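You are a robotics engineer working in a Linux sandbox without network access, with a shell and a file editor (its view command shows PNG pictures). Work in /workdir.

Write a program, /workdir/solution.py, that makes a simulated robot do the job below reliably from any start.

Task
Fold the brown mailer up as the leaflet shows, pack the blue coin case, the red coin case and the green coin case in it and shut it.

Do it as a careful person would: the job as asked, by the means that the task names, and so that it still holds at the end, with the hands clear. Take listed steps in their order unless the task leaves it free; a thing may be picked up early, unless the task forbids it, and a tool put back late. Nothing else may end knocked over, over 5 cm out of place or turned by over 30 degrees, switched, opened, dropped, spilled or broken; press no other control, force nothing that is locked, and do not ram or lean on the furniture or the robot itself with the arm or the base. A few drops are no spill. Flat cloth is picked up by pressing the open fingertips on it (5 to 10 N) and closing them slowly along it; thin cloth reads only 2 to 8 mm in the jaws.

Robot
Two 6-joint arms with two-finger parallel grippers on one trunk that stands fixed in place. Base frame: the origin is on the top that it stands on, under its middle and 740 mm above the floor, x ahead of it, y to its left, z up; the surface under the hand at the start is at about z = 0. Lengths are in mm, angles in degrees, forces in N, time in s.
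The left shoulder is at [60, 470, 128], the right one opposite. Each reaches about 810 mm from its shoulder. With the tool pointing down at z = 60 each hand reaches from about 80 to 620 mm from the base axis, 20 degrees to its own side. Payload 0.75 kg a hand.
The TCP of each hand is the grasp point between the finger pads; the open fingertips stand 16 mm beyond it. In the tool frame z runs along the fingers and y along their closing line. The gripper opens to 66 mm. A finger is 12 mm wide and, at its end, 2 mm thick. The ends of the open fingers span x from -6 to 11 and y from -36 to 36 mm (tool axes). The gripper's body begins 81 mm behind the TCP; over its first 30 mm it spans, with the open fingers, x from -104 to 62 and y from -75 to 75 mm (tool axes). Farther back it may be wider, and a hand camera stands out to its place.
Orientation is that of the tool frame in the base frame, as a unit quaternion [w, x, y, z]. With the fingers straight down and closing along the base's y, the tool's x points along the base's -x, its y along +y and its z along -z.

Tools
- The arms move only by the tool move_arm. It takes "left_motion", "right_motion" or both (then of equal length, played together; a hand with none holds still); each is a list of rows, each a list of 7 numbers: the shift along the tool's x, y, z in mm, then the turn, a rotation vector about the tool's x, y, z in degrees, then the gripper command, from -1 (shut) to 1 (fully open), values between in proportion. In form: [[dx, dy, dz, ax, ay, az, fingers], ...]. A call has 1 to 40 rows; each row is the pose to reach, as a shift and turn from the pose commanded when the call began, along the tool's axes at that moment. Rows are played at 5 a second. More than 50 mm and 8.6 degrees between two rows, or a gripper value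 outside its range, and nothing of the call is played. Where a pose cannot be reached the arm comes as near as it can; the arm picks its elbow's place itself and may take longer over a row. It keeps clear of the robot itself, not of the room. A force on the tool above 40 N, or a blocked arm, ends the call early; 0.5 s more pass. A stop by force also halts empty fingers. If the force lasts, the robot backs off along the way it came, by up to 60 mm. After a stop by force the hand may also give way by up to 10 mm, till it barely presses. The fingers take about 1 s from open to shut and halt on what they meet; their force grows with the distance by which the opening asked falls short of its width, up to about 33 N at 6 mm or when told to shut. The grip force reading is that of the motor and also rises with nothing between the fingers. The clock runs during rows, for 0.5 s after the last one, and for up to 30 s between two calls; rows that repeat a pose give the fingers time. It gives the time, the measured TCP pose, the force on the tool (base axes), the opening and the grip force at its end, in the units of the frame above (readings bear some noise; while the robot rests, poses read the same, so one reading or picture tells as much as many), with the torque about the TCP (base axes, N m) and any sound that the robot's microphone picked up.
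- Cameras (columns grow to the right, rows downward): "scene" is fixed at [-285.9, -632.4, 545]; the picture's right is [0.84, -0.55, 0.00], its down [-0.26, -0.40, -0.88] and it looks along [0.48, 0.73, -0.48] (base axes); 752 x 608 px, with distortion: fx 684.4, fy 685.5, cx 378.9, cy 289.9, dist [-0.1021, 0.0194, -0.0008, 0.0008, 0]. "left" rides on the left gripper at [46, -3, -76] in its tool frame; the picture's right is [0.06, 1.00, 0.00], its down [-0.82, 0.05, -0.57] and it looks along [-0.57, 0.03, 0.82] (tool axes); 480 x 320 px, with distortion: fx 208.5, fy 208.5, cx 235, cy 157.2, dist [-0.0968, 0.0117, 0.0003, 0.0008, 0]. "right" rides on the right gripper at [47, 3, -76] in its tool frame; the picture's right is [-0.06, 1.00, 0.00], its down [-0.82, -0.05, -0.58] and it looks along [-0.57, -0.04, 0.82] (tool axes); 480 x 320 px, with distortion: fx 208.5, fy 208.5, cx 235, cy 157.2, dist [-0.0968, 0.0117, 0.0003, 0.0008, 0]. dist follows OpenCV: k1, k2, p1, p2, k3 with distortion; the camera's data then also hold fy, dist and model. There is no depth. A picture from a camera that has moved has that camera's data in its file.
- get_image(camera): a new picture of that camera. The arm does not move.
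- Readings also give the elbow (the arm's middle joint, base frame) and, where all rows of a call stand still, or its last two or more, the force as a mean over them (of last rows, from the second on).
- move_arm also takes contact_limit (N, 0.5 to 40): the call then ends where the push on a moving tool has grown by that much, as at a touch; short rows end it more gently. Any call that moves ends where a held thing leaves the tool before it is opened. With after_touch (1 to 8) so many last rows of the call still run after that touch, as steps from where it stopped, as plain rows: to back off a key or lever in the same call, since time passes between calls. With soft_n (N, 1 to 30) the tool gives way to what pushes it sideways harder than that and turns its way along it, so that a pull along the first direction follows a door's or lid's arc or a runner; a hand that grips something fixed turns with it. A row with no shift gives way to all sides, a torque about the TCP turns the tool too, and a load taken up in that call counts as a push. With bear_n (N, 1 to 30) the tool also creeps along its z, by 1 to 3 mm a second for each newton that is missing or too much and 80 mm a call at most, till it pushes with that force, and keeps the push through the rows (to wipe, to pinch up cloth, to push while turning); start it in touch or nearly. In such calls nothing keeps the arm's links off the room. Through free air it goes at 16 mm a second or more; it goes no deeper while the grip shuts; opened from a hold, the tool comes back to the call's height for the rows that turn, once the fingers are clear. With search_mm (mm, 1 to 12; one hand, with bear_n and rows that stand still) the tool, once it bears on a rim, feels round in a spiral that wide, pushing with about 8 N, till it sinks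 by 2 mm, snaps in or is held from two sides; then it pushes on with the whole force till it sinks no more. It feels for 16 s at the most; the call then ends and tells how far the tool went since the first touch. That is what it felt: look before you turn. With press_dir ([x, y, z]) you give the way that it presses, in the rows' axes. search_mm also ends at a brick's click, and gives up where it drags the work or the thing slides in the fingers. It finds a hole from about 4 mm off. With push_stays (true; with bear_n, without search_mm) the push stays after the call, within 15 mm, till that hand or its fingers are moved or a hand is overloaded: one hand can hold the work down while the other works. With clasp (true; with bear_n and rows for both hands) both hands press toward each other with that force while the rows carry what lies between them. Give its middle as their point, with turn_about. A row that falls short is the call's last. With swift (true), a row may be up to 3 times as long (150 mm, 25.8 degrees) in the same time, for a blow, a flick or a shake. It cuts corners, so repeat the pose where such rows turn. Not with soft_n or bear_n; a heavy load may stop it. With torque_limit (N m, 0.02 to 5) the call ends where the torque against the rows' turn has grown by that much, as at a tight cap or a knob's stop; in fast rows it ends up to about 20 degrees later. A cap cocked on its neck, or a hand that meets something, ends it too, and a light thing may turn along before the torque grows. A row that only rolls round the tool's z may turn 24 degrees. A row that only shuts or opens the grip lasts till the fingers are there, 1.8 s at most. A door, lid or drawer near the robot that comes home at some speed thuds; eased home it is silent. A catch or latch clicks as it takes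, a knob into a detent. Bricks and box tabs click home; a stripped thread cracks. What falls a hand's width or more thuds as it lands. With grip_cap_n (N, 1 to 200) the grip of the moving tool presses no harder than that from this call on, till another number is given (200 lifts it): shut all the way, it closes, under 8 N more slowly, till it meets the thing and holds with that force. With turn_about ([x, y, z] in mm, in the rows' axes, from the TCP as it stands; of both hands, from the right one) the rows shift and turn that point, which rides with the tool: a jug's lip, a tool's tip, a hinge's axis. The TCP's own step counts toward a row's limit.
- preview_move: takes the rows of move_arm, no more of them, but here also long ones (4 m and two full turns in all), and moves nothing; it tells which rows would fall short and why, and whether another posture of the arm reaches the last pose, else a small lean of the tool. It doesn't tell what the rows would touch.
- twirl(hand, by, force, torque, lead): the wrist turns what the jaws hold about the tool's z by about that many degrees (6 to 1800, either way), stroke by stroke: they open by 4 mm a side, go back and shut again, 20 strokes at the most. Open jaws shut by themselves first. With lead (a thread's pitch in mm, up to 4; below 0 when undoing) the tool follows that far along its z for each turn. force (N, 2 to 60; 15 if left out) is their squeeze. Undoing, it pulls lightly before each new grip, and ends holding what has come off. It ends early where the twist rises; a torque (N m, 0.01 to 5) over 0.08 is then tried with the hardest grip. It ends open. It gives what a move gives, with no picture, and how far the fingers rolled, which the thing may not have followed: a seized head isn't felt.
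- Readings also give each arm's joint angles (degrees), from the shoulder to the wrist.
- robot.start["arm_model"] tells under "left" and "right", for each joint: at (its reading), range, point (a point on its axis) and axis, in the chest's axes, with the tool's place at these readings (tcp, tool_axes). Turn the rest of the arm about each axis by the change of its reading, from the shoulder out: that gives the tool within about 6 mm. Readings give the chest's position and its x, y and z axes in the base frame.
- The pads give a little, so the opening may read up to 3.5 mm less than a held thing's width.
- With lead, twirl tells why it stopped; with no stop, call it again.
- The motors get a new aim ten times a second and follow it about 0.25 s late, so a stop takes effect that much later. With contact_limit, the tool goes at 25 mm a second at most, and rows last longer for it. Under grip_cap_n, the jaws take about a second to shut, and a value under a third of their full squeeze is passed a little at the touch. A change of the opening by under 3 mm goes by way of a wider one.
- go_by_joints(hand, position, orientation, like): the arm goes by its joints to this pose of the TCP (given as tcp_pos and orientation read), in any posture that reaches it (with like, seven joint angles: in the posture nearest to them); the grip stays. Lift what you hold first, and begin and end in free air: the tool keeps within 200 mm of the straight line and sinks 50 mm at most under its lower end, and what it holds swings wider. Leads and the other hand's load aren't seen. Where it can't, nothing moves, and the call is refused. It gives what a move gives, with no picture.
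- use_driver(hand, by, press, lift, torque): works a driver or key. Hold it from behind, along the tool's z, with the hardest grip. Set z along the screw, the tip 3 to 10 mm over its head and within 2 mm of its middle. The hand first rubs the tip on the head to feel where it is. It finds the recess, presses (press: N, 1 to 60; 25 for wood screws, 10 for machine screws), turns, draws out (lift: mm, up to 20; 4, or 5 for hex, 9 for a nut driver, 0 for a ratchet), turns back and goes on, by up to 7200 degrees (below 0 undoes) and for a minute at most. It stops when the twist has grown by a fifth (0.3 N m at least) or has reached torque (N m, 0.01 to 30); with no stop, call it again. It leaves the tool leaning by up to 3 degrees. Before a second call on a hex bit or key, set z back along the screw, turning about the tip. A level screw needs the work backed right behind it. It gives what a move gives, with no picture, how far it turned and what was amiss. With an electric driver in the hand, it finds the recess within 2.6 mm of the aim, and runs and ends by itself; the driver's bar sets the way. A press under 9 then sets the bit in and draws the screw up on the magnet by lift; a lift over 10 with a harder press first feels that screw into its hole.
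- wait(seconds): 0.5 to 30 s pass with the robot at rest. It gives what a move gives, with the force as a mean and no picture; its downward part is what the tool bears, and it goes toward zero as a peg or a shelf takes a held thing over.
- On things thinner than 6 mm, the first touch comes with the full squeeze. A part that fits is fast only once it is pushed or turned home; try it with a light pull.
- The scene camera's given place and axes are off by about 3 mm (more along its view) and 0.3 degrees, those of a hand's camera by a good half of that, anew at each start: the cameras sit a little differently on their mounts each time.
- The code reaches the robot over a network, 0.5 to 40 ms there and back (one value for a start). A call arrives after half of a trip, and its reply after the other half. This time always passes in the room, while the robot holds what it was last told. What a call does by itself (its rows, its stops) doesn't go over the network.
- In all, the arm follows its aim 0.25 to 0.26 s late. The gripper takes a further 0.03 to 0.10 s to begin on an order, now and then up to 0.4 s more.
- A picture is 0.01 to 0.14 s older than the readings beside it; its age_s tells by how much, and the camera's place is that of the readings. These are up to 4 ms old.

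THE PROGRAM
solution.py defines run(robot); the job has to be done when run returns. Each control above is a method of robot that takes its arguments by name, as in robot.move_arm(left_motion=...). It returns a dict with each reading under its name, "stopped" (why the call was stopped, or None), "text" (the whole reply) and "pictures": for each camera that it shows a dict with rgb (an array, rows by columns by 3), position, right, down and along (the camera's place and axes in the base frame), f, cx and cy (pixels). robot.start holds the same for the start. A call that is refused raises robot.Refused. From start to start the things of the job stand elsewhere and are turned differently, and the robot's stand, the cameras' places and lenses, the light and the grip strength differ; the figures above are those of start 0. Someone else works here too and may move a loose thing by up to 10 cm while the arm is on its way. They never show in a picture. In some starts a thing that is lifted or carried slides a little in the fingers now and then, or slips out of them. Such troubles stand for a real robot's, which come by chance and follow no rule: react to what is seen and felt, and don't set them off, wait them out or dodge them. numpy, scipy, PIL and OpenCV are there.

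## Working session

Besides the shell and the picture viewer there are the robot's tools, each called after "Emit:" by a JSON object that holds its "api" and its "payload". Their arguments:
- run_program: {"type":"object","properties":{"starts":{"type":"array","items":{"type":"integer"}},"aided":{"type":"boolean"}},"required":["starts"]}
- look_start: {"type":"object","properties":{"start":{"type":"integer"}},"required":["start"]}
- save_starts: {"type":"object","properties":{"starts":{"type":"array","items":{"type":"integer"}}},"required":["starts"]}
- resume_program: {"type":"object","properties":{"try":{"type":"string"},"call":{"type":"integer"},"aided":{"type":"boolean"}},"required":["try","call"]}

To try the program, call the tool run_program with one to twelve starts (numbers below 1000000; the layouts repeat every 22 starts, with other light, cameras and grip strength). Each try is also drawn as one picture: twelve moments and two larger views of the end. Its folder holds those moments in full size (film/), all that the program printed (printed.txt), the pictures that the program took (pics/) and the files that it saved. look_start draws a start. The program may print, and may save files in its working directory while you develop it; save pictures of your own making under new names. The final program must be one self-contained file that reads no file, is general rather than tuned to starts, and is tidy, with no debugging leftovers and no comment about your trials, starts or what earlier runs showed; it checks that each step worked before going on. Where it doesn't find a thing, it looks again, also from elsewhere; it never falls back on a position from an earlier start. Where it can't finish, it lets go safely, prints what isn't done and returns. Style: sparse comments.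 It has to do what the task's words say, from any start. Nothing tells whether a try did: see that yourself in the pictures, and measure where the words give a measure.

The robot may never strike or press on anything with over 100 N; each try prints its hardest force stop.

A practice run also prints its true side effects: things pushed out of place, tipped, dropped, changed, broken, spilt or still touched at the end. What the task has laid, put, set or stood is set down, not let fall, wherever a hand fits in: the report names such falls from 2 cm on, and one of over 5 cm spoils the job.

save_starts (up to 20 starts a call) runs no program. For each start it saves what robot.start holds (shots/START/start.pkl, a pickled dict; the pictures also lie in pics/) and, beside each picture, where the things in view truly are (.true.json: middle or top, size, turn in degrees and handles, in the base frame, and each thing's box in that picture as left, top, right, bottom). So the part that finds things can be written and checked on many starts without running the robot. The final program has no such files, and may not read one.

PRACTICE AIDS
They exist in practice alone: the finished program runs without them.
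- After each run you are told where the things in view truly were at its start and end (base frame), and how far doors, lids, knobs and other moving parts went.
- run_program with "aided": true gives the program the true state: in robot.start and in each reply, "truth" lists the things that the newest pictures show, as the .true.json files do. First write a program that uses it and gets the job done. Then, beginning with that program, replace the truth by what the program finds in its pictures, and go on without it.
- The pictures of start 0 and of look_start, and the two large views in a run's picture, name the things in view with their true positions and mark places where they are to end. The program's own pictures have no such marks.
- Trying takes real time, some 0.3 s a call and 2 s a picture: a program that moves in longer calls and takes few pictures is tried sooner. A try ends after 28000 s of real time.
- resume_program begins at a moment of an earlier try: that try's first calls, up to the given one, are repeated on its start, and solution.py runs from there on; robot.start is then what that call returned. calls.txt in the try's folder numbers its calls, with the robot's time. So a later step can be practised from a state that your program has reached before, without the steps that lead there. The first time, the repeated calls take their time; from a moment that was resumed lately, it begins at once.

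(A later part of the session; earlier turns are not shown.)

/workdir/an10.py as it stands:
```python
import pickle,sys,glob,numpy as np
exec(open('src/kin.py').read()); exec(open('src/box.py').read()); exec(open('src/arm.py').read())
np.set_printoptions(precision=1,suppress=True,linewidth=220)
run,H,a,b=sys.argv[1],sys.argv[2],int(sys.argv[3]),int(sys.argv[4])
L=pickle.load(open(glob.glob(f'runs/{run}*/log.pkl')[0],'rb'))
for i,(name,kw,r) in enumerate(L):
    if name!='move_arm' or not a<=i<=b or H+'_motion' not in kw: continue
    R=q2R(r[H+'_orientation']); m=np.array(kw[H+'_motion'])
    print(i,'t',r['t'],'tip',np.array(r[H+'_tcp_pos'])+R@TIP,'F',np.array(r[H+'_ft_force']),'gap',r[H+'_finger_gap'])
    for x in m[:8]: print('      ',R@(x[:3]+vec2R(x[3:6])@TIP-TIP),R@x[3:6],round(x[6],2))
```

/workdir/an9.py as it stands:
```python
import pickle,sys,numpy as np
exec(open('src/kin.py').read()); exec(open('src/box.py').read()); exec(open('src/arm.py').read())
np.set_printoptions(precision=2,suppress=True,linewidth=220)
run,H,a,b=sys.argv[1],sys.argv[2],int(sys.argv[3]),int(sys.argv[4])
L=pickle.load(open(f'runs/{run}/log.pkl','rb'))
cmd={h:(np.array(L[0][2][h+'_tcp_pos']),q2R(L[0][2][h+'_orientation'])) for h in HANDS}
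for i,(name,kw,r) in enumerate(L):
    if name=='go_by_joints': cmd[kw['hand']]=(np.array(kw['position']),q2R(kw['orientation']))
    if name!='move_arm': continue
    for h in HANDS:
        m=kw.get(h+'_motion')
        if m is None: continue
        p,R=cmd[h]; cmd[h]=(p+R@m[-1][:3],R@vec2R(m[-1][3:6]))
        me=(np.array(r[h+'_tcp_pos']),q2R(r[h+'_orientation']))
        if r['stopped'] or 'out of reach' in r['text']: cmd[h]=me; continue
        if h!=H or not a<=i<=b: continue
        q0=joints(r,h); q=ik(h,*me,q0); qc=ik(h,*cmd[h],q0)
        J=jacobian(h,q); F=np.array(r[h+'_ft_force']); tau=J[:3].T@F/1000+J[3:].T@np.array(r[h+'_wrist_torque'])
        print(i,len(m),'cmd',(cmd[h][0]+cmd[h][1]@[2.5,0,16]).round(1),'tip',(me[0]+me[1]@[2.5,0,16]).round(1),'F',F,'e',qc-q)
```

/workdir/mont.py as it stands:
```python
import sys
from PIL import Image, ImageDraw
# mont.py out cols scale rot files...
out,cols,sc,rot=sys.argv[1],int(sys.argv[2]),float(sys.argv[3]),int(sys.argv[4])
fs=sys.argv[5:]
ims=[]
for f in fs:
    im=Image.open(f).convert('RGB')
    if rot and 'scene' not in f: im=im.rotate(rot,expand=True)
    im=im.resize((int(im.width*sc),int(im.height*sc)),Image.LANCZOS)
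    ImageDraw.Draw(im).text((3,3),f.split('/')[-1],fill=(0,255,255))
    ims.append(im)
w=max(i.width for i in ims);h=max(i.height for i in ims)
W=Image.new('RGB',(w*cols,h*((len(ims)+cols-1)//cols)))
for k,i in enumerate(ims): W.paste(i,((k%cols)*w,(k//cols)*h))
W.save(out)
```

```bash
cd /workdir; cat src/arm.py; cat src/dev.py; cat last.sh; cat mk.py
```

```text
HANDS = ('left', 'right')
FRICTION = np.array([.18, .45, .52, .16, .19, .2])
COMPLY = np.array([.25, .14, .16, .23, .23, .5])
SAG = np.array([[0, 0, 0, 0], [-.98, -.87, -.15, -.26], [0, -.3, -.14, .4], [0, 0, -.92, -.16], [0, 0, -.39, -.19], [0, 0, 0, .85]])
TIP = np.array([2.5, 0, 16])

class Stuck(Exception):
    pass

def levers(hand, q):
    pts, axes, p, R = chain(hand, q)
    links = np.array([pts[2] - pts[1], pts[3] - pts[2], p - pts[3], R[:, 0] * 100])
    return axes @ np.cross(links, [0, 0, -1]).T / 300

def jaw(gap): return float(np.clip(gap / 33 - 1, -1, 1))

class Arm:
    """A pose is x, y, z of the point between the fingertips, the three angles of held(), the opening and the force
    that the tips are to exert. The soft joints are led ahead of their aim by their sag, their friction and that force."""

    def __init__(self, rig, hand):
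        self.rig, self.hand = rig, hand
        self.shift, self.offset = np.zeros(3), np.zeros(6)
        self.lean, self.bias = np.zeros(6), np.zeros(6)
        self.aim = np.r_[np.zeros(6), 66., 0, 0, 0]
        self.resync()

    def resync(self):
        self.cmd, self.q_aim = self.tcp, self.q
        self.aim = np.r_[self.pose, self.aim[6], 0, 0, 0]

    @property
    def tcp(self):
        r = self.rig.last
        return np.array(r[self.hand + '_tcp_pos']), q2R(r[self.hand + '_orientation'])

    @property
    def q(self):
        q = joints(self.rig.last, self.hand)
        fine = ik(self.hand, *self.tcp, q)
        return q if fine is None or np.abs(fine - q).max() > 1.5 else fine

    @property
    def pose(self):
        p, R = fk(self.hand, self.q + self.offset)
        w = -R[:, 2]
        lean = w[:2] / max(np.hypot(*w[:2]), 1e-9) * np.degrees(np.arccos(np.clip(w[2], -1, 1)))
        x = vec2R([-lean[1], lean[0], 0]).T @ R[:, 0]
        mid = 100 * SIDE[self.hand]
        cam = (np.degrees(np.arctan2(x[1], x[0])) - mid + 180) % 360 - 180 + mid
        return np.r_[p + R @ TIP + self.shift, cam, lean]

    @property
    def gap(self): return self.rig.last[self.hand + '_finger_gap']

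    @property
    def force(self): return np.array(self.rig.last[self.hand + '_ft_force'])

    @property
    def miss(self): return self.pose[:3] - self.aim[:3]

    def solve(self, x, like):
        R = held(*x[3:6])
        q = ik(self.hand, x[:3] - R @ TIP - self.shift, R, like)
        if q is None or (q < LIMITS[:, 0] + 2).any() or (q > LIMITS[:, 1] - 2).any():
            raise Stuck(f'the {self.hand} arm cannot reach {np.round(x[:6])}')
        return q - self.offset

    def led(self, q, load=(0, 0, 0)):
        push = COMPLY * (load @ jacobian(self.hand, q)[:3]) / 1000
        lever = levers(self.hand, q)
        friction = FRICTION + [0, .56 * abs(lever[1] @ [1, .7, .3, 0]), 0, 0, 0, 0]
        return fk(self.hand, q + (SAG * lever).sum(1) + friction * self.lean + self.bias + push)

    def swing(self, x):
        """Goes by the joints, which also ties later rows to a known commanded pose."""
        q = self.solve(x, self.q_aim)
        self.lean, self.bias = np.clip((q - self.q_aim) / .15, -1, 1), np.zeros(6)
        p, R = self.led(q)
        self.rig.last = self.rig.robot.go_by_joints(hand=self.hand, position=p.tolist(), orientation=R2q(R), like=np.insert(q, 2, 0).tolist())
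        self.cmd, self.q_aim, self.aim = (p, R), q, np.r_[x[:6], self.aim[6], 0, 0, 0]

    def route(self, poses, step=12., turn=6., ease=False):
        """Rows of even pace from the present aim through these poses."""
        way = np.array([self.aim, *poses], float)
        d = np.diff(way, axis=0)
        spin = [np.linalg.norm(rvec(held(*a[3:6]).T @ held(*(a[3:6] + e[3:6] / 8)))) * 8 for a, e in zip(way, d)]
        cost = np.max([np.linalg.norm(d[:, :3], axis=1) / step, np.array(spin) / turn, np.abs(d[:, 6]) / 16], 0)
        s = np.r_[0, np.cumsum(cost + 1e-6)]
        pace = np.ones(max(1, int(np.ceil(s[-1] - 1e-3))))
        if ease: pace = np.r_[.4, pace, .35]
        return list(np.array([np.interp(np.cumsum(pace) / pace.sum() * s[-1], s, c) for c in way.T]).T)

    def commands(self, rows, steady=False):
        qs = [self.q_aim]
        for x in rows:
            qs.append(self.solve(x, qs[-1]))
        out = []
        for q, x in zip(qs[1:], rows):
            if not steady: self.lean = np.clip(self.lean + (q - self.q_aim) / .15, -1, 1)
            self.bias = self.bias * np.exp(-np.abs(q - self.q_aim).max() / 25)
            self.q_aim, self.aim = q, np.array(x, float)
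            out.append((*self.led(q, x[7:]), jaw(x[6])))
        return out

    def follow(self, poses, step=12., turn=6., **kw):
        return self.rig.play({self: self.route(poses, step, turn)}, **kw)

    def travel(self, *poses): return self.rig.travel({self: poses})

    def moved(self, dx=0., dy=0., dz=0., gap=None):
        x = self.aim.copy()
        x[:3] += dx, dy, dz
        if gap is not None: x[6] = gap
        return x

    def settle(self, within=1., tries=3):
        for _ in range(tries):
            if np.linalg.norm(self.miss) < within: break
            err = self.q_aim - self.q
            for j in np.flatnonzero(np.abs(err) > .05):
                if np.sign(err[j]) * self.lean[j] > .6:
                    self.bias[j] += err[j] * .9
                else:
                    self.lean[j] = np.sign(err[j]) * .65
            self.rig.play({self: [self.aim]})

    def level(self, z):
        """The tips are known to be at this height now."""
        dz = z - self.pose[2]
        self.shift[2] += dz
        self.aim[2] += dz

    def touch(self, z, force=8., step=1.5):
        """Sinks until the tips bear on a surface that lies at this height."""
        while self.force[2] < force:
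            if self.aim[2] < z - 22: raise Stuck(f'the {self.hand} hand found nothing to touch')
            self.follow([self.moved(dz=-step)])
        self.level(z)

    def press(self, z, force):
        """Comes down on a surface at this height and goes on pressing on it."""
        self.touch(z, 7.)
        self.bear(z, force)

    def bear(self, z, force):
        x = np.r_[self.aim[:2], z, self.aim[3:9], -force]
        self.q_aim = self.solve(x, self.q_aim)
        self.follow([x])

    def give(self, way):
        """Millimetres that the tips yield to each newton along this way."""
        J = jacobian(self.hand, self.q_aim)
        lever = way @ (J[:3] + np.cross(J[3:].T, held(*self.aim[3:6]) @ TIP).T)
        return (COMPLY * lever ** 2).sum() * np.pi / 180e3

    def unload(self, dz=8.):
        x = self.moved()
        x[2], x[7:] = max(x[2], self.pose[2]) + dz, 0
        return x

class Rig:
    def __init__(self, robot):
        self.robot, self.last = robot, robot.start
        self.left, self.right = Arm(self, 'left'), Arm(self, 'right')

    def travel(self, ways):
        return self.play({arm: arm.route(poses, 42, 13, True) for arm, poses in ways.items()}, swift=True)

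    def play(self, rows, steady=False, **kw):
        longest = (140, 25) if kw.get('swift') else (48, 8.4)
        cmds = {arm: self.even(arm.cmd, arm.commands(r, steady), *longest) for arm, r in rows.items()}
        n = max(map(len, cmds.values()))
        heard = ''
        for i in range(0, n, 40):
            args = {}
            for arm, c in cmds.items():
                part = (c + [c[-1]] * (n - len(c)))[i:i + 40]
                p0, R0 = arm.cmd
                args[arm.hand + '_motion'] = [[*map(float, R0.T @ (p - p0)), *map(float, rvec(R0.T @ R)), g] for p, R, g in part]
                arm.cmd = part[-1][:2]
            self.last = self.robot.move_arm(**args, **kw)
            heard += self.last['text']
            if self.last['stopped'] or 'out of reach' in self.last['text']:
                for arm in cmds: arm.resync()
                raise Stuck(str(self.last['stopped'] or 'out of reach'))
        return heard

    @staticmethod
    def even(a, cmds, step, turn):
        out = []
        for b in cmds:
            d, w = b[0] - a[0], rvec(a[1].T @ b[1])
            n = max(1, int(np.ceil(max(np.linalg.norm(d) / step, np.linalg.norm(w) / turn))))
            out += [(a[0] + d * k / n, a[1] @ vec2R(w * k / n), b[2]) for k in range(1, n + 1)]
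            a = b
        return out

import pickle, base64, traceback
np.set_printoptions(precision=1, suppress=True, linewidth=200)
def nm(k): return k.replace('right ', 'R').replace('left ', 'L').replace(' wall', '').replace('wall ', '').replace(' flap', '').replace('lid wing', 'wing')
class Spy:
    def __init__(self, robot):
        self._r = robot; self.start = robot.start; self.Refused = robot.Refused
        self.log = [('start', {}, robot.start)]; self.n = 0; self.t = robot.start.get('t')
        self.out = open('notes.txt', 'w'); self.marks = []
    def __getattr__(self, name):
        f = getattr(self._r, name)
        def g(**kw):
            r = f(**kw); self.n += 1; self.t = r.get('t') or self.t
            self.log.append((name, kw, r))
            for l in r['text'].split('\n'):
                if not l.startswith(('left_', 'right_', 't:', 'chest', 'taken')) and 'joints allow' not in l and l.strip() and not l.startswith('truth'): self.say('   #', self.n, l[:200])
            return r
        return g
    def say(self, *a):
        print(*a, file=self.out, flush=True)
    def save(self):
        pickle.dump(self.log, open('log.pkl', 'wb')); pickle.dump(self.marks, open('marks.pkl', 'wb'))
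    def state(self, cams=('scene',), tag=''):
        seen = {}
        for c in cams:
            r = self.get_image(camera=c)
            for t in r.get('truth') or []: seen[t['name'].replace('brown mailer ', '')] = t
        m = seen.get('brown mailer', {})
        self.say(f'[{self.n}] {tag} t={self.t}', m.get('centre'), m.get('yaw'), m.get('tilt'), ' '.join(f"{nm(k)}={t['now']}" for k, t in sorted(seen.items()) if 'now' in t and abs(t['now']) > .7))
        return seen
def dev_look(self, tag, *arms, keep=False, scene=None):
    spy = self.robot
    if type(spy._r).__name__ == 'Fake': return spy._r.look(self, tag)
    seen = spy.state([a.hand for a in arms] + ['scene'] * bool(scene or not arms), tag)
    spy.marks.append((spy.n, tag, self.place.copy(), dict(self.angles)))
    B = rz(self.place[2])
    for a in (self.left, self.right):
        if a.aim[2] < 170 or a in arms: spy.say('      ', a.hand[0], 'tip', B.T @ (a.pose[:3] - [*self.place[:2], 0]), 'miss', B.T @ a.miss, 'F', B.T @ a.force, 'gap', a.gap, 'shift', a.shift)
    m = seen.get('brown mailer')
    if m and not keep:
        from_ = self.place.copy(); self.place = np.array([*m['centre'][:2], (m['yaw'] + 90 + 180) % 360 - 180], float)
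        if np.abs(self.place - from_).max() < 1.1: self.place = from_
    self.seen = seen
Job.look = dev_look
def dev_need(self, name, least):
    if hasattr(self, 'seen') and name in self.seen and self.seen[name]['now'] < least: raise Stuck(name + ' did not fold')
Job.need = dev_need
def snap(job):
    d = {k: v for k, v in job.__dict__.items() if k not in ('robot', 'rig', 'left', 'right')}
    d['arms'] = {a.hand: {k: v for k, v in a.__dict__.items() if k != 'rig'} for a in (job.left, job.right)}
    d['last'] = {k: v for k, v in job.rig.last.items() if k != 'pictures'}
    return pickle.dumps(d)
def run(robot):
    spy = Spy(robot); job = Job(spy); steps = list(Job.STEPS)
    job.left.shift[:] = [0, 0, -2]; job.right.shift[:] = [2, 0, -4]
    job.left.resync(); job.right.resync()
    if SNAP:
        d = pickle.loads(base64.b64decode(SNAP[2])); spy.n = SNAP[1]; steps = steps[steps.index(SNAP[0]):]
        for h, a in d.pop('arms').items(): getattr(job, h).__dict__.update(a)
        job.rig.last = d.pop('last'); job.__dict__.update(d)
    try:
        for s in steps:
            open(f'snap_{s}.pkl', 'wb').write(pickle.dumps((s, spy.n, base64.b64encode(snap(job)).decode())))
            spy.say('==', s, spy.n, spy.t)
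            if s == UNTIL: break
            getattr(job, s)()
        else: open('snap_end.pkl', 'wb').write(pickle.dumps(('end', spy.n, base64.b64encode(snap(job)).decode()))); spy.say('== end', spy.n, spy.t)
    except Exception:
        spy.say(traceback.format_exc()); print('ERROR')
        try: job.look('error', job.left, job.right)
        except Exception: pass
    spy.save()
    return job
#!/bin/bash
cd /workdir; R=$(ls -dt runs/*/ | head -1); ln -sfn /workdir/$R last; date +%T; echo $R; cut -c1-260 last/notes.txt | tail -${1:-80}
#!/usr/bin/env python3
"""mk.py [snap=RUN/STEP[:AS]] [until=STEP] [out=FILE]"""
import sys,pickle,py_compile,time
a=dict(x.split('=') for x in sys.argv[1:])
parts=a.get('parts','kin,cam,box,arm,job,dev').split(',')
src=''.join(open(f'/workdir/src/{p}.py').read() for p in parts)
S=None
if 'snap' in a:
    run,step=a['snap'].split('/'); step,_,name=step.partition(':')
    import glob; d=glob.glob(f'/workdir/runs/{run}*')[0]
    S=pickle.load(open(f'{d}/snap_{step}.pkl','rb')); S=(name or S[0],S[1],S[2]); print('resume',d.split('/')[-1],'call',S[1])
src+=f'\nSNAP = {S!r}\nUNTIL = {a.get("until")!r}\n'
out=a.get('out','/workdir/solution.py'); open(out,'w').write(src); py_compile.compile(out,doraise=True); print(time.strftime('%T'))
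```

Emit:
{"api": "resume_program", "payload": {"try": "020_start7", "call": 13, "aided": true}}

```text
start 7: the program ran to its end; ended at 36 s after 24 calls; force stops 0; side effects: sale mailer back is still touched; picture: runs/031_start7/film.png
truly, at the start (base frame, mm): brown mailer middle [127.0, 150.0, 2.0], turned -85.0 degrees; blue coin case middle [214.0, -195.0, 12.0], turned 118.0 degrees; brown mailer inside top [131.0, 151.0, 3.0], turned -85.0 degrees; red coin case middle [137.0, -232.0, 12.0], turned 110.0 degrees; green coin case middle [60.0, -268.0, 12.0], turned 121.0 degrees; brown mailer right lid wing middle [305.0, 63.0, 2.0], turned to -0.0 degrees (shut 90.0, open 0.0); brown mailer right back ear middle [221.0, 44.0, 2.0], turned to -0.0 degrees (shut 90.0, open 0.0); brown tray middle [460.0, -230.0, 15.0], turned -90.0 degrees; brown mailer right wall top middle [142.0, -4.0, 2.0], turned to -0.0 degrees (shut 90.0, open 0.0); brown mailer right outer wall middle [139.0, 28.0, 2.0], turned to 0.0 degrees (shut 90.0, open 0.0); brown mailer right inner wall middle [145.0, -35.0, 2.0], turned to -0.0 degrees (shut 90.0, open 0.0); brown mailer lid middle [294.0, 166.0, 2.0], turned to 0.4 degrees (shut 90.0, open 0.0); brown mailer back wall middle [212.0, 158.0, 2.0], turned to 0.2 degrees (shut 90.0, open 0.0); red cloth middle [432.0, 130.0, 10.0], its own corners [[385.0, 322.0, 1.0], [374.0, -63.0, 1.0], [503.0, -63.0, 1.0], [478.0, 325.0, 2.0]], 41% lying open; brown mailer tuck flap middle [373.0, 173.0, 3.0], turned to 0.1 degrees (shut 90.0, open 0.0); grey goods tray middle [137.0, -232.0, 6.0], turned 115.0 degrees
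truly, at the end (base frame, mm): brown mailer middle [113.0, 203.0, 2.0], turned -92.0 degrees; blue coin case middle [214.0, -195.0, 12.0], turned 118.0 degrees; brown mailer inside top [117.0, 203.0, 3.0], turned -92.0 degrees; red coin case middle [137.0, -232.0, 12.0], turned 110.0 degrees; green coin case middle [60.0, -268.0, 12.0], turned 121.0 degrees; brown mailer back wall middle [197.0, 200.0, 2.0], turned to 0.5 degrees (shut 90.0, open 0.0); brown mailer front wall middle [29.0, 205.0, 3.0], turned to 0.1 degrees (shut 90.0, open 0.0); brown mailer right back ear middle [193.0, 86.0, 2.0], turned to 0.1 degrees (shut 90.0, open 0.0); brown mailer lid middle [280.0, 198.0, 2.0], turned to 1.0 degrees (shut 90.0, open 0.0); brown mailer right front ear middle [26.0, 91.0, 3.0], turned to -0.0 degrees (shut 90.0, open 0.0); brown mailer right lid wing middle [278.0, 95.0, 2.0], turned to -0.0 degrees (shut 90.0, open 0.0); brown mailer right outer wall middle [109.0, 80.0, 2.0], turned to 0.4 degrees (shut 90.0, open 0.0); brown mailer right wall top middle [108.0, 48.0, 2.0], turned to -0.0 degrees (shut 90.0, open 0.0); brown mailer left front ear middle [33.0, 320.0, 3.0], turned to -0.0 degrees (shut 90.0, open 0.0); brown mailer left back ear middle [199.0, 315.0, 2.0], turned to 0.1 degrees (shut 90.0, open 0.0); brown mailer right inner wall middle [107.0, 16.0, 3.0], turned to -0.0 degrees (shut 90.0, open 0.0)
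truly, parts that move: brown mailer right lid wing turns from 90 (shut) to 0 (open) degrees: -0 at the start, -0 to -0 on the way, -0 at the end; brown mailer right back ear turns from 90 (shut) to 0 (open) degrees: -0 at the start, -0 to 0.1 on the way, 0.1 at the end; brown mailer right wall top turns from 90 (shut) to 0 (open) degrees: -0 at the start, -0 to -0 on the way, -0 at the end; brown mailer right outer wall turns from 90 (shut) to 0 (open) degrees: 0 at the start, 0 to 0.5 on the way, 0.4 at the end; brown mailer right inner wall turns from 90 (shut) to 0 (open) degrees: -0 at the start, -0 to -0 on the way, -0 at the end; brown mailer lid turns from 90 (shut) to 0 (open) degrees: 0.4 at the start, 0.4 to 1 on the way, 1 at the end; brown mailer back wall turns from 90 (shut) to 0 (open) degrees: 0.2 at the start, 0 to 0.5 on the way, 0.5 at the end; brown mailer tuck flap turns from 90 (shut) to 0 (open) degrees: 0.1 at the start, 0.1 to 0.1 on the way, 0.1 at the end
ERROR
```

```bash
cd /workdir; ./last.sh 120
```

```text
23:22:23
runs/031_start7/
== front_wall 13 12.1
[21] holding t=20.0 [111.0, 202.0, 2.0] -90.0 0 
       l tip [-110.   -11.2   89.2] miss [-0.  -1.2 -0.8] F [ 2.8  3.5 -0.8] gap 29.9 shift [ 0.   0.  -3.1]
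       r tip [ 74.8 -29.1   2.9] miss [-1.2  2.9 -0.1] F [ 1.6  5.4 15.9] gap 0.2 shift [ 2.   0.  -7.6]
        slide -4.7 lag 8.2/5.7 z 3.2 F 11.7 1.0
[30] top t=31.5 [113.0, 203.0, 2.0] -92.0 0 lid=1.0
       l tip [-60.5 -22.2  74.5] miss [-0.7  4.8 -5.1] F [-0.1  0.6 -4.8] gap 59.9 shift [ 0.  0. -2.]
       r tip [ 76.  -29.6   3. ] miss [0.  2.4 0. ] F [ 2.5  4.6 16.5] gap 0.2 shift [ 2.   0.  -7.6]
[32] low t=33.2 [113.0, 203.0, 2.0] -92.0 0 lid=1.0
       l tip [-63.4 -29.4  39. ] miss [12.3 -2.4  9.3] F [-0.3 -1.5  3.7] gap 59.9 shift [ 0.  0. -2.]
       r tip [ 75.9 -29.6   3. ] miss [-0.1  2.4  0. ] F [ 2.8  5.9 16.2] gap 0.2 shift [ 2.   0.  -7.6]
[35] pried t=36.2 [113.0, 203.0, 2.0] -92.0 0 lid=1.0
       l tip [-99.2 -27.1  31.4] miss [ 0.3 -0.1  0.1] F [4.6 6.3 0. ] gap 49.5 shift [ 0.  0. -2.]
       r tip [ 75.9 -29.7   3. ] miss [-0.1  2.3  0. ] F [ 2.7  4.8 15.9] gap 0.2 shift [ 2.   0.  -7.6]
Traceback (most recent call last):
  File "solution.py", line 607, in run
    getattr(job, s)()
    ~~~~~~~~~~~~~~~^^
  File "solution.py", line 467, in front_wall
    self.need('back wall', 3)
    ~~~~~~~~~^^^^^^^^^^^^^^^^
  File "solution.py", line 587, in dev_need
    if hasattr(self, 'seen') and name in self.seen and self.seen[name]['now'] < least: raise Stuck(name + ' did not fold')
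                                                                                       ^^^^^^^^^^^^^^^^^^^^^^^^^^^^^^^^^^^
<run_path>.Stuck: back wall did not fold

[37] error t=36.2 [113.0, 203.0, 2.0] -92.0 0 lid=1.0
       l tip [-99.1 -32.6  31.4] miss [ 0.3 -0.1  0.1] F [4.4 6.5 0. ] gap 49.5 shift [ 0.  0. -2.]
       r tip [ 76. -29.   3.] miss [-0.2  2.3  0. ] F [ 2.5  4.9 15.9] gap 0.2 shift [ 2.   0.  -7.6]
```

```bash
cd /workdir; cat last/calls.txt | cut -c1-200; python3 an9.py last left 20 35; ls last/pics last/film
```

```text
1 0.0 s get_image
2 2.7 s go_by_joints
3 3.9 s go_by_joints
4 5.4 s move_arm
5 6.1 s move_arm
6 6.8 s move_arm
7 7.6 s move_arm
8 8.3 s move_arm
9 9.0 s move_arm
10 11.1 s move_arm
11 11.1 s get_image
12 11.1 s get_image
13 12.1 s move_arm
14 13.8 s move_arm
15 16.3 s move_arm
16 17.0 s move_arm
17 17.9 s move_arm
18 18.6 s move_arm
19 19.3 s move_arm
20 20.0 s move_arm
21 20.0 s get_image
22 22.5 s move_arm
23 23.2 s move_arm
24 23.9 s move_arm
25 24.6 s move_arm
26 25.3 s move_arm
27 26.0 s move_arm
28 27.4 s move_arm
29 31.5 s move_arm
30 31.5 s get_image
31 33.2 s move_arm
32 33.2 s get_image
33 35.1 s move_arm
34 36.2 s go_by_joints
35 36.2 s get_image
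36 36.2 s get_image
37 36.2 s get_image
last/film:
00_11s.png
01_11s.png
02_16s.png
03_16s.png
04_16s.png
05_22s.png
06_22s.png
07_31s.png
08_31s.png
09_31s.png
10_36s.png
11_36s.png

last/pics:
026_right.json
026_right.png
037_left.json
037_left.png
039_left.json
039_left.png
042_left.json
042_left.png
043_left.json
043_left.png
044_right.json
044_right.pngTraceback (most recent call last):
  File "/workdir/an9.py", line 5, in <module>
    L=pickle.load(open(f'runs/{run}/log.pkl','rb'))
                  ~~~~^^^^^^^^^^^^^^^^^^^^^^^^^^^^
FileNotFoundError: [Errno 2] No such file or directory: 'runs/last/log.pkl'
```

View /workdir/runs/031_start7/film.png

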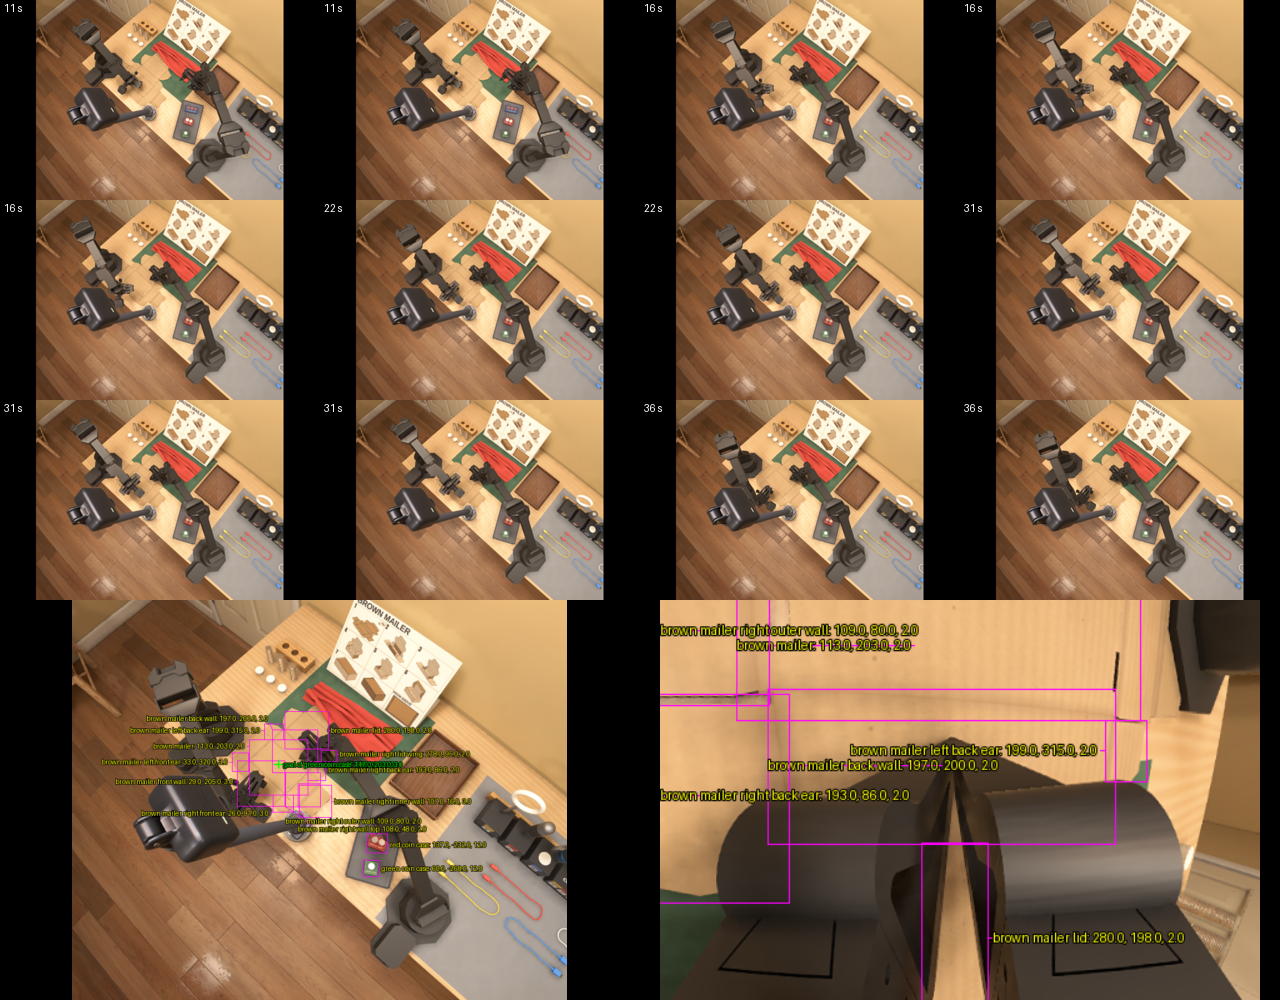

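```bash
cd /workdir; cat an9.py; python3 an9.py 031_start7 left 8 24; python3 an10.py 031_start7 left 13 17; python3 mont.py v/a.png 2 1.3 0 last/pics/037_left.png last/pics/039_left.png last/pics/042_left.png last/pics/026_right.png
```

```text
import pickle,sys,numpy as np
exec(open('src/kin.py').read()); exec(open('src/box.py').read()); exec(open('src/arm.py').read())
np.set_printoptions(precision=2,suppress=True,linewidth=220)
run,H,a,b=sys.argv[1],sys.argv[2],int(sys.argv[3]),int(sys.argv[4])
L=pickle.load(open(f'runs/{run}/log.pkl','rb'))
cmd={h:(np.array(L[0][2][h+'_tcp_pos']),q2R(L[0][2][h+'_orientation'])) for h in HANDS}
for i,(name,kw,r) in enumerate(L):
    if name=='go_by_joints': cmd[kw['hand']]=(np.array(kw['position']),q2R(kw['orientation']))
    if name!='move_arm': continue
    for h in HANDS:
        m=kw.get(h+'_motion')
        if m is None: continue
        p,R=cmd[h]; cmd[h]=(p+R@m[-1][:3],R@vec2R(m[-1][3:6]))
        me=(np.array(r[h+'_tcp_pos']),q2R(r[h+'_orientation']))
        if r['stopped'] or 'out of reach' in r['text']: cmd[h]=me; continue
        if h!=H or not a<=i<=b: continue
        q0=joints(r,h); q=ik(h,*me,q0); qc=ik(h,*cmd[h],q0)
        J=jacobian(h,q); F=np.array(r[h+'_ft_force']); tau=J[:3].T@F/1000+J[3:].T@np.array(r[h+'_wrist_torque'])
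        print(i,len(m),'cmd',(cmd[h][0]+cmd[h][1]@[2.5,0,16]).round(1),'tip',(me[0]+me[1]@[2.5,0,16]).round(1),'F',F,'e',qc-q)
9 7 cmd [ 25.7 182.1  -3.1] tip [ 23.7 174.1   9.5] F [-0.7 -0.9  4.4] e [-0.37  1.84  0.82  0.44 -0.53 -0.13]
10 1 cmd [ 25.7 182.2  -4.6] tip [ 23.7 174.1   9.2] F [-0.8 -1.7  3.8] e [-0.37  2.01  0.9   0.41 -0.78 -0.08]
11 1 cmd [ 25.7 182.3  -6.1] tip [ 23.5 174.3   7.4] F [-0.2 -0.8  4.3] e [-0.41  1.99  0.84  0.42 -0.71 -0.14]
12 1 cmd [ 25.7 182.3  -7.6] tip [ 23.7 174.3   5.7] F [-0.7 -1.9  4.5] e [-0.31  1.94  0.87  0.3  -0.74  0.04]
13 1 cmd [ 25.7 182.4  -9.1] tip [ 23.6 174.3   5.4] F [-1.9  2.7 15.3] e [-0.32  2.12  0.95  0.27 -0.98  0.15]
14 1 cmd [ 25.9 183.4  -9.2] tip [ 23.6 174.2   5.4] F [ 0.1  0.5 14.9] e [-0.32  2.1   1.02  0.3  -0.81  0.12]
15 4 cmd [ 36.9 179.5  -0.2] tip [ 26.3 174.1   5.2] F [-11.7  -5.3   1. ] e [-1.56  0.47  0.83 -0.58 -0.11 -0.39]
16 18 cmd [ 55.1 177.6  76.8] tip [ 51.5 178.8  76.4] F [-0.1  0.6 -4.8] e [-0.88 -0.01 -0.09  0.24 -0.18 -0.55]
18 6 cmd [ 38.9 178.1  27. ] tip [ 48.6 171.6  40.9] F [-0.3 -1.5  3.7] e [ 1.79  2.17  0.64  0.35 -0.56  1.92]
20 6 cmd [  8.4 175.5  22.4] tip [ 20.4 174.5  30.8] F [ 2.5  6.9 -0.7] e [ 1.79  2.36 -1.06  0.89  0.46  1.31]
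13 t 25.3 tip [ 23.6 174.3   5.4] F [-1.9  2.7 15.3] gap 59.6
       [-0.   0.  -1.5] [ 0.  0. -0.] 0.82
14 t 26.0 tip [ 23.6 174.2   5.4] F [ 0.1  0.5 14.9] gap 59.6
       [ 0.2  1.  -0.2] [ 0.2 -0.   0. ] 0.82
15 t 27.4 tip [ 26.3 174.1   5.2] F [-11.7  -5.3   1. ] gap 61.2
       [ 2.7 -1.1  2.6] [-0.5  0.1 -0.4] 0.82
       [ 5.5 -2.1  5.1] [-0.9  0.2 -0.4] 0.82
       [ 8.3 -3.   7.5] [-1.4  0.3 -0.4] 0.82
       [11.1 -3.7  9. ] [-1.7  0.3 -0.4] 0.82
16 t 31.5 tip [ 51.5 178.8  76.4] F [-0.1  0.6 -4.8] gap 59.9
       [-0.1 -1.1  5.4] [-0.2  0.  -0. ] 0.82
       [ 0.  -1.2  9.8] [-0.2  0.  -0. ] 0.82
       [ 0.3 -1.2 14.1] [-0.2  0.  -0. ] 0.82
       [ 0.7 -1.3 18.5] [-0.2  0.   0. ] 0.82
       [ 1.2 -1.3 22.8] [-0.2  0.   0. ] 0.82
       [ 1.8 -1.4 27.2] [-0.2  0.   0. ] 0.82
       [ 2.5 -1.5 31.5] [-0.2 -0.   0. ] 0.82
       [ 3.3 -1.5 35.8] [-0.2 -0.   0. ] 0.82
```

View /workdir/v/a.png

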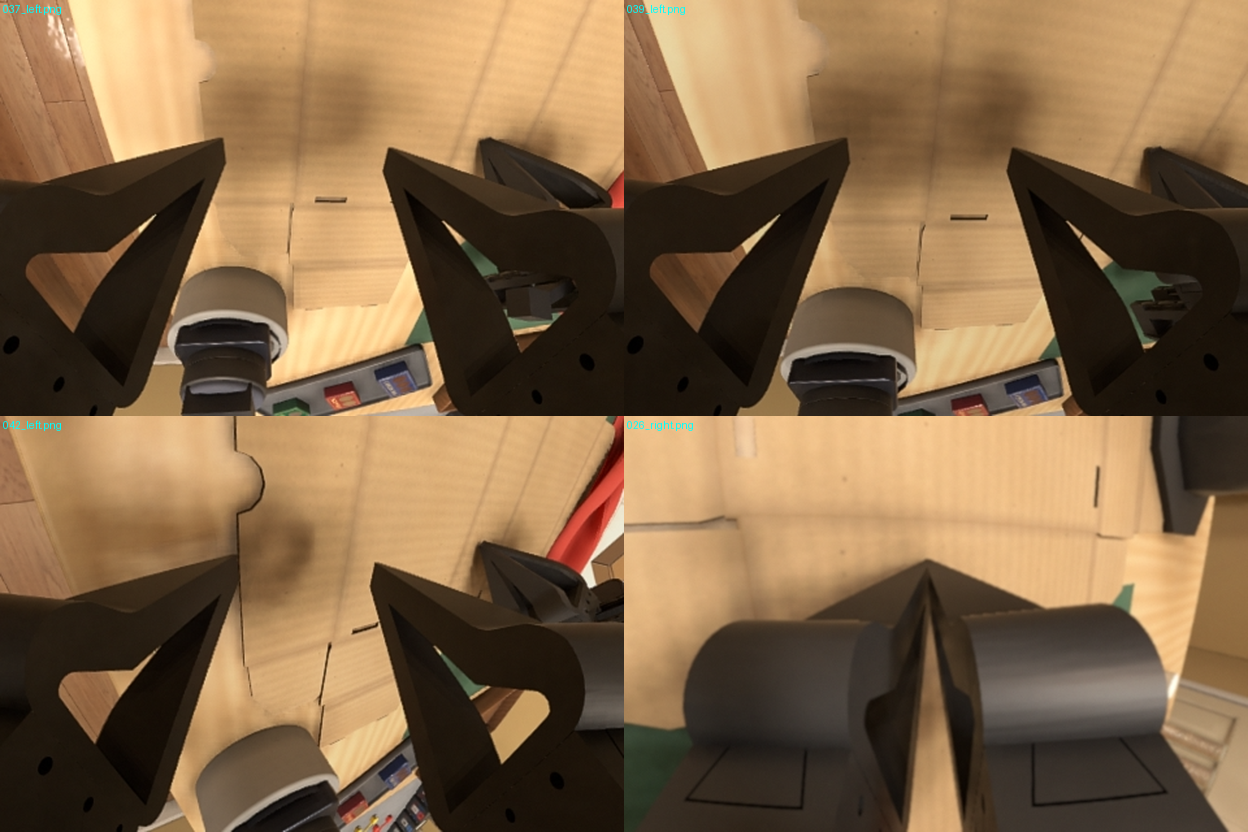

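```bash
cd /workdir; cat src/kin.py src/cam.py src/box.py; cat fake.py; sed -n 1,80p des3.py
```

```text
import numpy as np
from scipy.spatial.transform import Rotation as Rot

def rot(axis, deg):
    axis = np.asarray(axis, float)
    return Rot.from_rotvec(axis / np.linalg.norm(axis) * np.radians(deg)).as_matrix()
def rx(d):
    c, s = np.cos(np.radians(d)), np.sin(np.radians(d))
    return np.array([[1, 0, 0], [0, c, -s], [0, s, c]])
def ry(d):
    c, s = np.cos(np.radians(d)), np.sin(np.radians(d))
    return np.array([[c, 0, s], [0, 1, 0], [-s, 0, c]])
def rz(d):
    c, s = np.cos(np.radians(d)), np.sin(np.radians(d))
    return np.array([[c, -s, 0], [s, c, 0], [0, 0, 1]])
def q2R(q): return Rot.from_quat([q[1], q[2], q[3], q[0]]).as_matrix()
def R2q(R):
    q = Rot.from_matrix(R).as_quat()
    return [float(q[3]), float(q[0]), float(q[1]), float(q[2])]
def rvec(R): return Rot.from_matrix(R).as_rotvec(degrees=True)
def vec2R(v): return Rot.from_rotvec(v, degrees=True).as_matrix()
DOWN = np.diag([-1., 1, -1])

SHOULDER = {'left': np.array([60., 470., 128.]), 'right': np.array([60., -470., 128.])}
SIDE = {'left': 1, 'right': -1}
UPPER, FORE, HAND, CRANK = 305.94, 300.0, 199.7, 11.31
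LIMITS = np.array([[-175, 175], [-104, 70], [2, 178], [-175, 175], [-105, 126], [-175, 175]], float)

def chain(hand, q):
    """Points on the six joint axes, the axes, and the tool's pose."""
    s = SIDE[hand]
    A = rz(-s * q[0])
    p0 = SHOULDER[hand]
    elbow = p0 + A @ ry(q[1] + CRANK)[:, 2] * UPPER
    B = A @ ry(q[1] + q[2])
    wrist = elbow + B[:, 2] * FORE
    C = B @ rz(-s * q[3])
    D = C @ ry(q[4])
    R = D @ rz(-s * q[5])
    p = wrist + D[:, 2] * HAND
    axes = np.array([[0, 0, -s], A[:, 1], A[:, 1], -s * B[:, 2], C[:, 1], -s * D[:, 2]])
    return np.array([p0, p0, elbow, wrist, wrist, wrist]), axes, p, R

def fk(hand, q): return chain(hand, q)[2:]

def jacobian(hand, q):
    pts, axes, p, _ = chain(hand, q)
    return np.vstack([np.cross(axes, p - pts).T, axes.T])

def ik(hand, p, R, like=None):
    s = SIDE[hand]
    w = np.asarray(p) - R[:, 2] * HAND - SHOULDER[hand]
    az = np.degrees(np.arctan2(w[1], w[0]))
    d = np.linalg.norm(w)
    if d > UPPER + FORE - 1: return None
    polar = np.degrees(np.arctan2(np.hypot(w[0], w[1]), w[2]))
    a = np.degrees(np.arccos(np.clip((UPPER ** 2 + d * d - FORE ** 2) / (2 * UPPER * d), -1, 1)))
    b = np.degrees(np.arccos(np.clip((FORE ** 2 + d * d - UPPER ** 2) / (2 * FORE * d), -1, 1)))
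    q1 = polar - a - CRANK
    q2 = polar + b - q1
    M = (rz(az) @ ry(q1 + q2)).T @ R
    pitch = np.degrees(np.arccos(np.clip(M[2, 2], -1, 1)))
    r1 = np.degrees(np.arctan2(M[1, 2], M[0, 2]))
    r2 = np.degrees(np.arctan2(M[2, 1], -M[2, 0]))
    wrap = lambda x: (x + 180) % 360 - 180
    qs = [np.array([-s * az, q1, q2, -s * r1, pitch, -s * r2]),
          np.array([-s * az, q1, q2, wrap(-s * r1 + 180), -pitch, wrap(-s * r2 + 180)])]
    return qs[0] if like is None else min(qs, key=lambda q: np.abs(q - like).sum())

def joints(reading, hand): return np.array(reading[hand + '_joint angles'])[[0, 1, 3, 4, 5, 6]]
import cv2

class Cam:
    """A picture with its lens; C holds the camera's right, down and along as columns."""
    def __init__(self, pic):
        self.rgb = np.asarray(pic['rgb'])
        self.p = np.array(pic['position'], float)
        u, _, vt = np.linalg.svd(np.array([pic['right'], pic['down'], pic['along']], float).T)
        self.C = u @ vt
        self.f = np.array([pic['f'], pic.get('fy', pic['f'])], float)
        self.c = np.array([pic['cx'], pic['cy']], float)
        self.dist = np.array(pic.get('dist', [0] * 5), float)
        self.h, self.w = self.rgb.shape[:2]

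    def project(self, X, p=None, C=None):
        Y = (np.asarray(X, float) - (self.p if p is None else p)) @ (self.C if C is None else C)
        z = np.maximum(Y[..., 2], 1e-3)
        x, y = np.clip(Y[..., 0] / z, -2.2, 2.2), np.clip(Y[..., 1] / z, -2.2, 2.2)
        k1, k2, p1, p2, k3 = self.dist
        r = x * x + y * y
        g = 1 + r * (k1 + r * (k2 + r * k3))
        uv = np.stack([x * g + 2 * p1 * x * y + p2 * (r + 2 * x * x), y * g + p1 * (r + 2 * y * y) + 2 * p2 * x * y], -1)
        return np.where(((Y[..., 2] > 5) & (r < 4))[..., None], uv * self.f + self.c, -1e3)

    def rays(self, uv):
        K = np.array([[self.f[0], 0, self.c[0]], [0, self.f[1], self.c[1]], [0, 0, 1]])
        crit = (cv2.TERM_CRITERIA_COUNT, 20, 0)
        xy = cv2.undistortPointsIter(np.asarray(uv, float).reshape(-1, 1, 2), K, self.dist, None, None, crit)[:, 0]
        return np.c_[xy, np.ones(len(xy))] @ self.C.T

    def on_plane(self, uv, z):
        d = self.rays(uv)
        return self.p + d * ((z - self.p[2]) / d[:, 2])[:, None]

def both(half): return half + [(u, -v) for u, v in half[::-1]]

def blank():
    """Each panel's parent, a point on its crease, the way out from it, and its outline, all on the flat blank.
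    u runs toward the lid and v to the left of that."""
    notch = [(-112, 10), (-105, 7), (-102, 0.01)]
    panels = {
        'base': (None, None, None, both([(-55.5, 93.4), (55.5, 93.4)])),
        'front': ('base', (-55.5, 0), (-1, 0), both([(-55.5, 89.8), (-112, 89.8)] + notch)),
        'back': ('base', (55.5, 0), (1, 0), both([(55.5, 89.8), (113.4, 89.8)])),
        'lid': ('back', (113.4, 0), (1, 0), both([(113.4, 82), (221.1, 82)])),
        'tuck': ('lid', (221.1, 0), (1, 0), both([(221.1, 76.5), (255, 76.5), (266, 71.5), (271, 60)]))}
    for s in (1, -1):
        def add(name, parent, v, outline):
            panels[name, s] = (parent, (0, s * v), (0, s), [(a, s * b) for a, b in outline])
        ear = [(58.5, 89.8), (58.5, 137), (62, 140.5), (94, 140.5), (109, 116), (111, 89.8)]
        add('back ear', 'back', 89.8, ear)
        add('front ear', 'front', 89.8, [(-a, b) for a, b in ear])
        add('outer', 'base', 93.4, [(-56.5, 93.4), (-56.5, 151.2), (56.5, 151.2), (56.5, 93.4)])
        add('top', ('outer', s), 151.2, [(-53, 151.2), (-53, 158.2), (53, 158.2), (53, 151.2)])
        add('inner', ('top', s), 158.2, [(-52.5, 158.2), (-50.5, 208), (-38, 208), (-36, 213), (-20, 213), (-18, 208),
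                                         (18, 208), (20, 213), (36, 213), (38, 208), (50.5, 208), (52.5, 158.2)])
        add('wing', 'lid', 82, [(117, 82), (117.5, 90), (120, 96), (129.5, 108), (146, 120), (162.5, 131.2), (197.6, 131.2), (216, 82)])
    return panels

PANELS = blank()
CARD = 3.

def fold(angles):
    """For each panel, the turn and shift that take it from the flat blank to its place at these angles."""
    out = {}
    for name, (parent, at, way, _) in PANELS.items():
        if parent is None:
            out[name] = np.eye(3), np.zeros(3)
            continue
        A, t = out[parent]
        h = np.array([*at, CARD / 2])
        R = rot([way[1], -way[0], 0], angles.get(name, 0))
        out[name] = A @ R, t + A @ (h - R @ h)
    return out

def held(cam, lu=0, lv=0):
    """A hand that points down with its camera toward this bearing, then leans its wrist toward +u and +v."""
    return vec2R([-lv, lu, 0]) @ rz(cam) @ np.diag([1., -1, -1])
"""Runs the job against a kinematic stand-in and reports the least clearances."""
import sys,pickle,subprocess,os
import des3, numpy as np
from des3 import clear
subprocess.run(['python3','/workdir/mk.py','out=/tmp/sol.py']+[a for a in sys.argv[1:] if a.startswith(('until','parts'))],check=True,stdout=subprocess.DEVNULL)
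opt=dict(a.split('=') for a in sys.argv[1:])
G={}; exec(open('/tmp/sol.py').read(),G)
class Fake:
    fake=1
    class Refused(Exception): pass
    def __init__(s,n):
        s.start=pickle.load(open(f'/workdir/shots/{n}/start.pkl','rb')); s.r=dict(s.start); s.t=0; s.job=None
        import json,glob
        for f in glob.glob(f'/workdir/shots/{n}/**/*.true.json',recursive=True):
            d=json.load(open(f)); d=d if isinstance(d,list) else d.get('things',d)
            for t in d:
                if t['name']=='brown mailer': s.place0=np.array([*t['centre'][:2],(t['yaw']+270)%360-180],float)
        s.frames=[]
    def look(s,job,tag):
        if tag=='start': job.place=s.place0.copy()
        s.frames.append(des3.scene(job.angles,[des3.H(s.local(job,a.aim)) for a in (job.left,job.right)]))
    def local(s,job,x):
        B=G['rz'](job.place[2]); return [*(B.T@(x[:3]-[*job.place[:2],0])),x[3]-job.place[2],*(B[:2,:2].T@x[4:6]),x[6]]
    def wait(s,seconds): s.t+=seconds; return dict(s.r,t=s.t,text='',stopped=None)
    def go_by_joints(s,hand,**kw):
        s.t+=2; p,R=np.array(kw['position']),G['q2R'](kw['orientation']); s.r[hand+'_tcp_pos']=p.tolist(); s.r[hand+'_orientation']=kw['orientation']; s.r[hand+'_joint angles']=kw['like']
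        return dict(s.r,t=s.t,text='',stopped=None)
    def move_arm(s,**kw):
        job=s.job
        for a in (job.left,job.right):
            if a.hand+'_motion' not in kw: continue
            s.t+=(len(kw[a.hand+'_motion'])*.2+.5)/sum(k.endswith('motion') for k in kw)
            p,R=G['fk'](a.hand,a.q_aim); z=a.aim[2]
            s.r[a.hand+'_tcp_pos']=p.tolist(); s.r[a.hand+'_orientation']=G['R2q'](R); s.r[a.hand+'_joint angles']=np.insert(a.q_aim,2,0).tolist()
            s.r[a.hand+'_ft_force']=[0,0,3-a.aim[9] if a.aim[9] else 3+(9 if any(f.function=='touch' and z<f.frame.f_locals['z'] for f in inspect.stack()) else 0)]; s.r[a.hand+'_finger_gap']=max(a.aim[6],getattr(s,'gap',0))
        return dict(s.r,t=s.t,text='',stopped=None)
fk=Fake(int(opt.get('start',7))); lim=float(opt.get('lim',12))
init=G['Job'].__init__
def init2(self,robot): init(self,robot); fk.job=self
G['Job'].__init__=init2
play=G['Rig'].play
import inspect
def play2(self,rows,**kw):
    job=fk.job; n=max(map(len,rows.values())); worst={}; F=des3.fold(job.angles)
    for i in range(n):
        hands={a.hand:fk.local(job,(rows[a][min(i,len(rows[a])-1)] if a in rows else a.aim)) for a in (job.left,job.right)}
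        for k,v in clear(job.angles,hands,job.place[:2],job.place[2],F=F).items():
            if k[0] in 'LR' and not any(a.hand[0].upper()==k[0] for a in rows): continue
            if '/' in k and k[0] in 'LR' and not kw.get('swift') and k.split('/')[1][0] in 'f': continue
            if v<worst.get(k,(lim,))[0]: worst[k]=(v,i)
    if worst:
        fr=[f for f in inspect.stack()[1:] if 'self' in f.frame.f_locals and f.frame.f_locals['self'] is job]
        print(f'  t={fk.t:.0f}','<'.join(f.function for f in fr),'swift' if kw.get('swift') else '',f'n={n}',' '.join(f'{k}={v:.0f}@{i}' for k,(v,i) in sorted(worst.items(),key=lambda t:t[1])[:6]))
    return play(self,rows,**kw)
G['Rig'].play=play2
miss=G['Arm'].miss.fget
def miss2(self):
    f=inspect.stack()[1]
    return f.frame.f_locals['out']*9 if f.function=='pry' else miss(self)
G['Arm'].miss=property(miss2)
os.makedirs('/tmp/fk',exist_ok=True); os.chdir('/tmp/fk'); G['run'](fk); print(''.join(l for l in open('notes.txt') if 'slide' not in l)[-1500:])
from geo import *
exec(open('src/paths.py').read())
from des2 import H, sheet
def nm(n): return n if isinstance(n,str) else n[0]+'RL'[n[1]>0]
def seg(a,b,n=14): return a+(b-a)*np.linspace(0,1,n)[:,None]
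def arm_world(hand,x,c,yaw):
    p,R,g=H(x); B=rz(yaw); p=B@p+[*c,0]; R=B@R
    q=ik(hand,p-R@TIP,R)
    if q is None: return None
    pts=chain(hand,q)[0]
    return dict(p=p,R=R,g=g,q=q,links=np.vstack([seg(pts[1],pts[2]),seg(pts[2],pts[3])]),D=np.linalg.norm(pts[3]-SHOULDER[hand]),rad=np.linalg.norm((pts[3]-SHOULDER[hand])[:2]),
        pts=np.vstack([h[2] for h in hulls(g).values()])@R.T+p)
def clear(A,hands,c,yaw,touch={},F=None):
    F=F or fold(A); o={}; W={}
    for h,x in hands.items():
        w=W[h]=arm_world(h,x,c,yaw); k=h[0].upper()
        if w is None: o[k+':reach']=-50; continue
        o[k+':reach']=(604-w['D'])*1.0; o[k+':near']=(w['rad']-135)*.6
        o[k+':lim']=min((w['q']-LIMITS[:,0]).min(),(LIMITS[:,1]-w['q']).min())*2
        P=w['pts']; r=np.hypot(P[:,0],P[:,1])
        o[k+':pole']=min((r-np.where(P[:,2]<70,52,23)).min(),np.hypot(*w['links'][:,:2].T).min()-23-32)
        for hh,S in SHOULDER.items():
            r=np.hypot(*(P[:,:2]-S[:2]).T); o[k+':base'+hh[0]]=np.where(P[:,2]<200,r-np.where(P[:,2]<40,100,65),99).min()
        o[k+':table']=to_table(*H(x))[0]
        p,R,g=H(x)
        for n,(Q,t) in F.items():
            X=CL[n]@Q.T+t
            if X[:,2].max()<4: continue
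            d,part=dist(X,p,R,g,above=touch.get((h,n),0))
            if (h,n) in touch and part.startswith('f'): d+=10
            if d<60: o[f'{k}:{nm(n)}/{part}']=d-1.5
    if len(W)==2 and all(W.values()):
        d,k=hand_hand(H(hands['left']),H(hands['right'])); o['hands/'+k]=d
        a,b=W['left'],W['right']
        o['links']=min(dist(a['links'],b['p'],b['R'],b['g'])[0]-32,dist(b['links'],a['p'],a['R'],a['g'])[0]-32,np.linalg.norm(a['links'][:,None]-b['links'],axis=2).min()-64)
    return o
def show(tag,o,n=5,lim=40): print(tag,' '.join(f'{k}={v:.0f}' for k,v in sorted(o.items(),key=lambda t:t[1])[:n] if v<lim))
def optimise(make,x0,sig,c,yaw,it=150,cap=30,seed=0,lo=None,hi=None):
    rng=np.random.default_rng(seed); x0=np.array(x0,float); sig=np.array(sig,float)
    def sc(x):
        v=np.array([min(v,cap) for A,hands,touch in make(x) for v in clear(A,hands,c,yaw,touch).values()])
        return -np.log(np.exp(-v[v<cap]/5).sum()+1e-9)*5-.3*(((x-x0)/(sig+1e-9))**2).mean()
    x=x0; b=sc(x)
    for i in range(it):
        y=x+sig*rng.normal(size=len(x))*(rng.random(len(x))<.45)*(1-.75*i/it)
        if lo is not None: y=np.clip(y,lo,hi)
        s=sc(y)
        if s>b: x,b=y,s
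    print('best',x.round(),round(b,1))
    for A,hands,touch in make(x): show('  '+str({nm(k):round(v) for k,v in A.items()}),clear(A,hands,c,yaw,touch))
    return x
```

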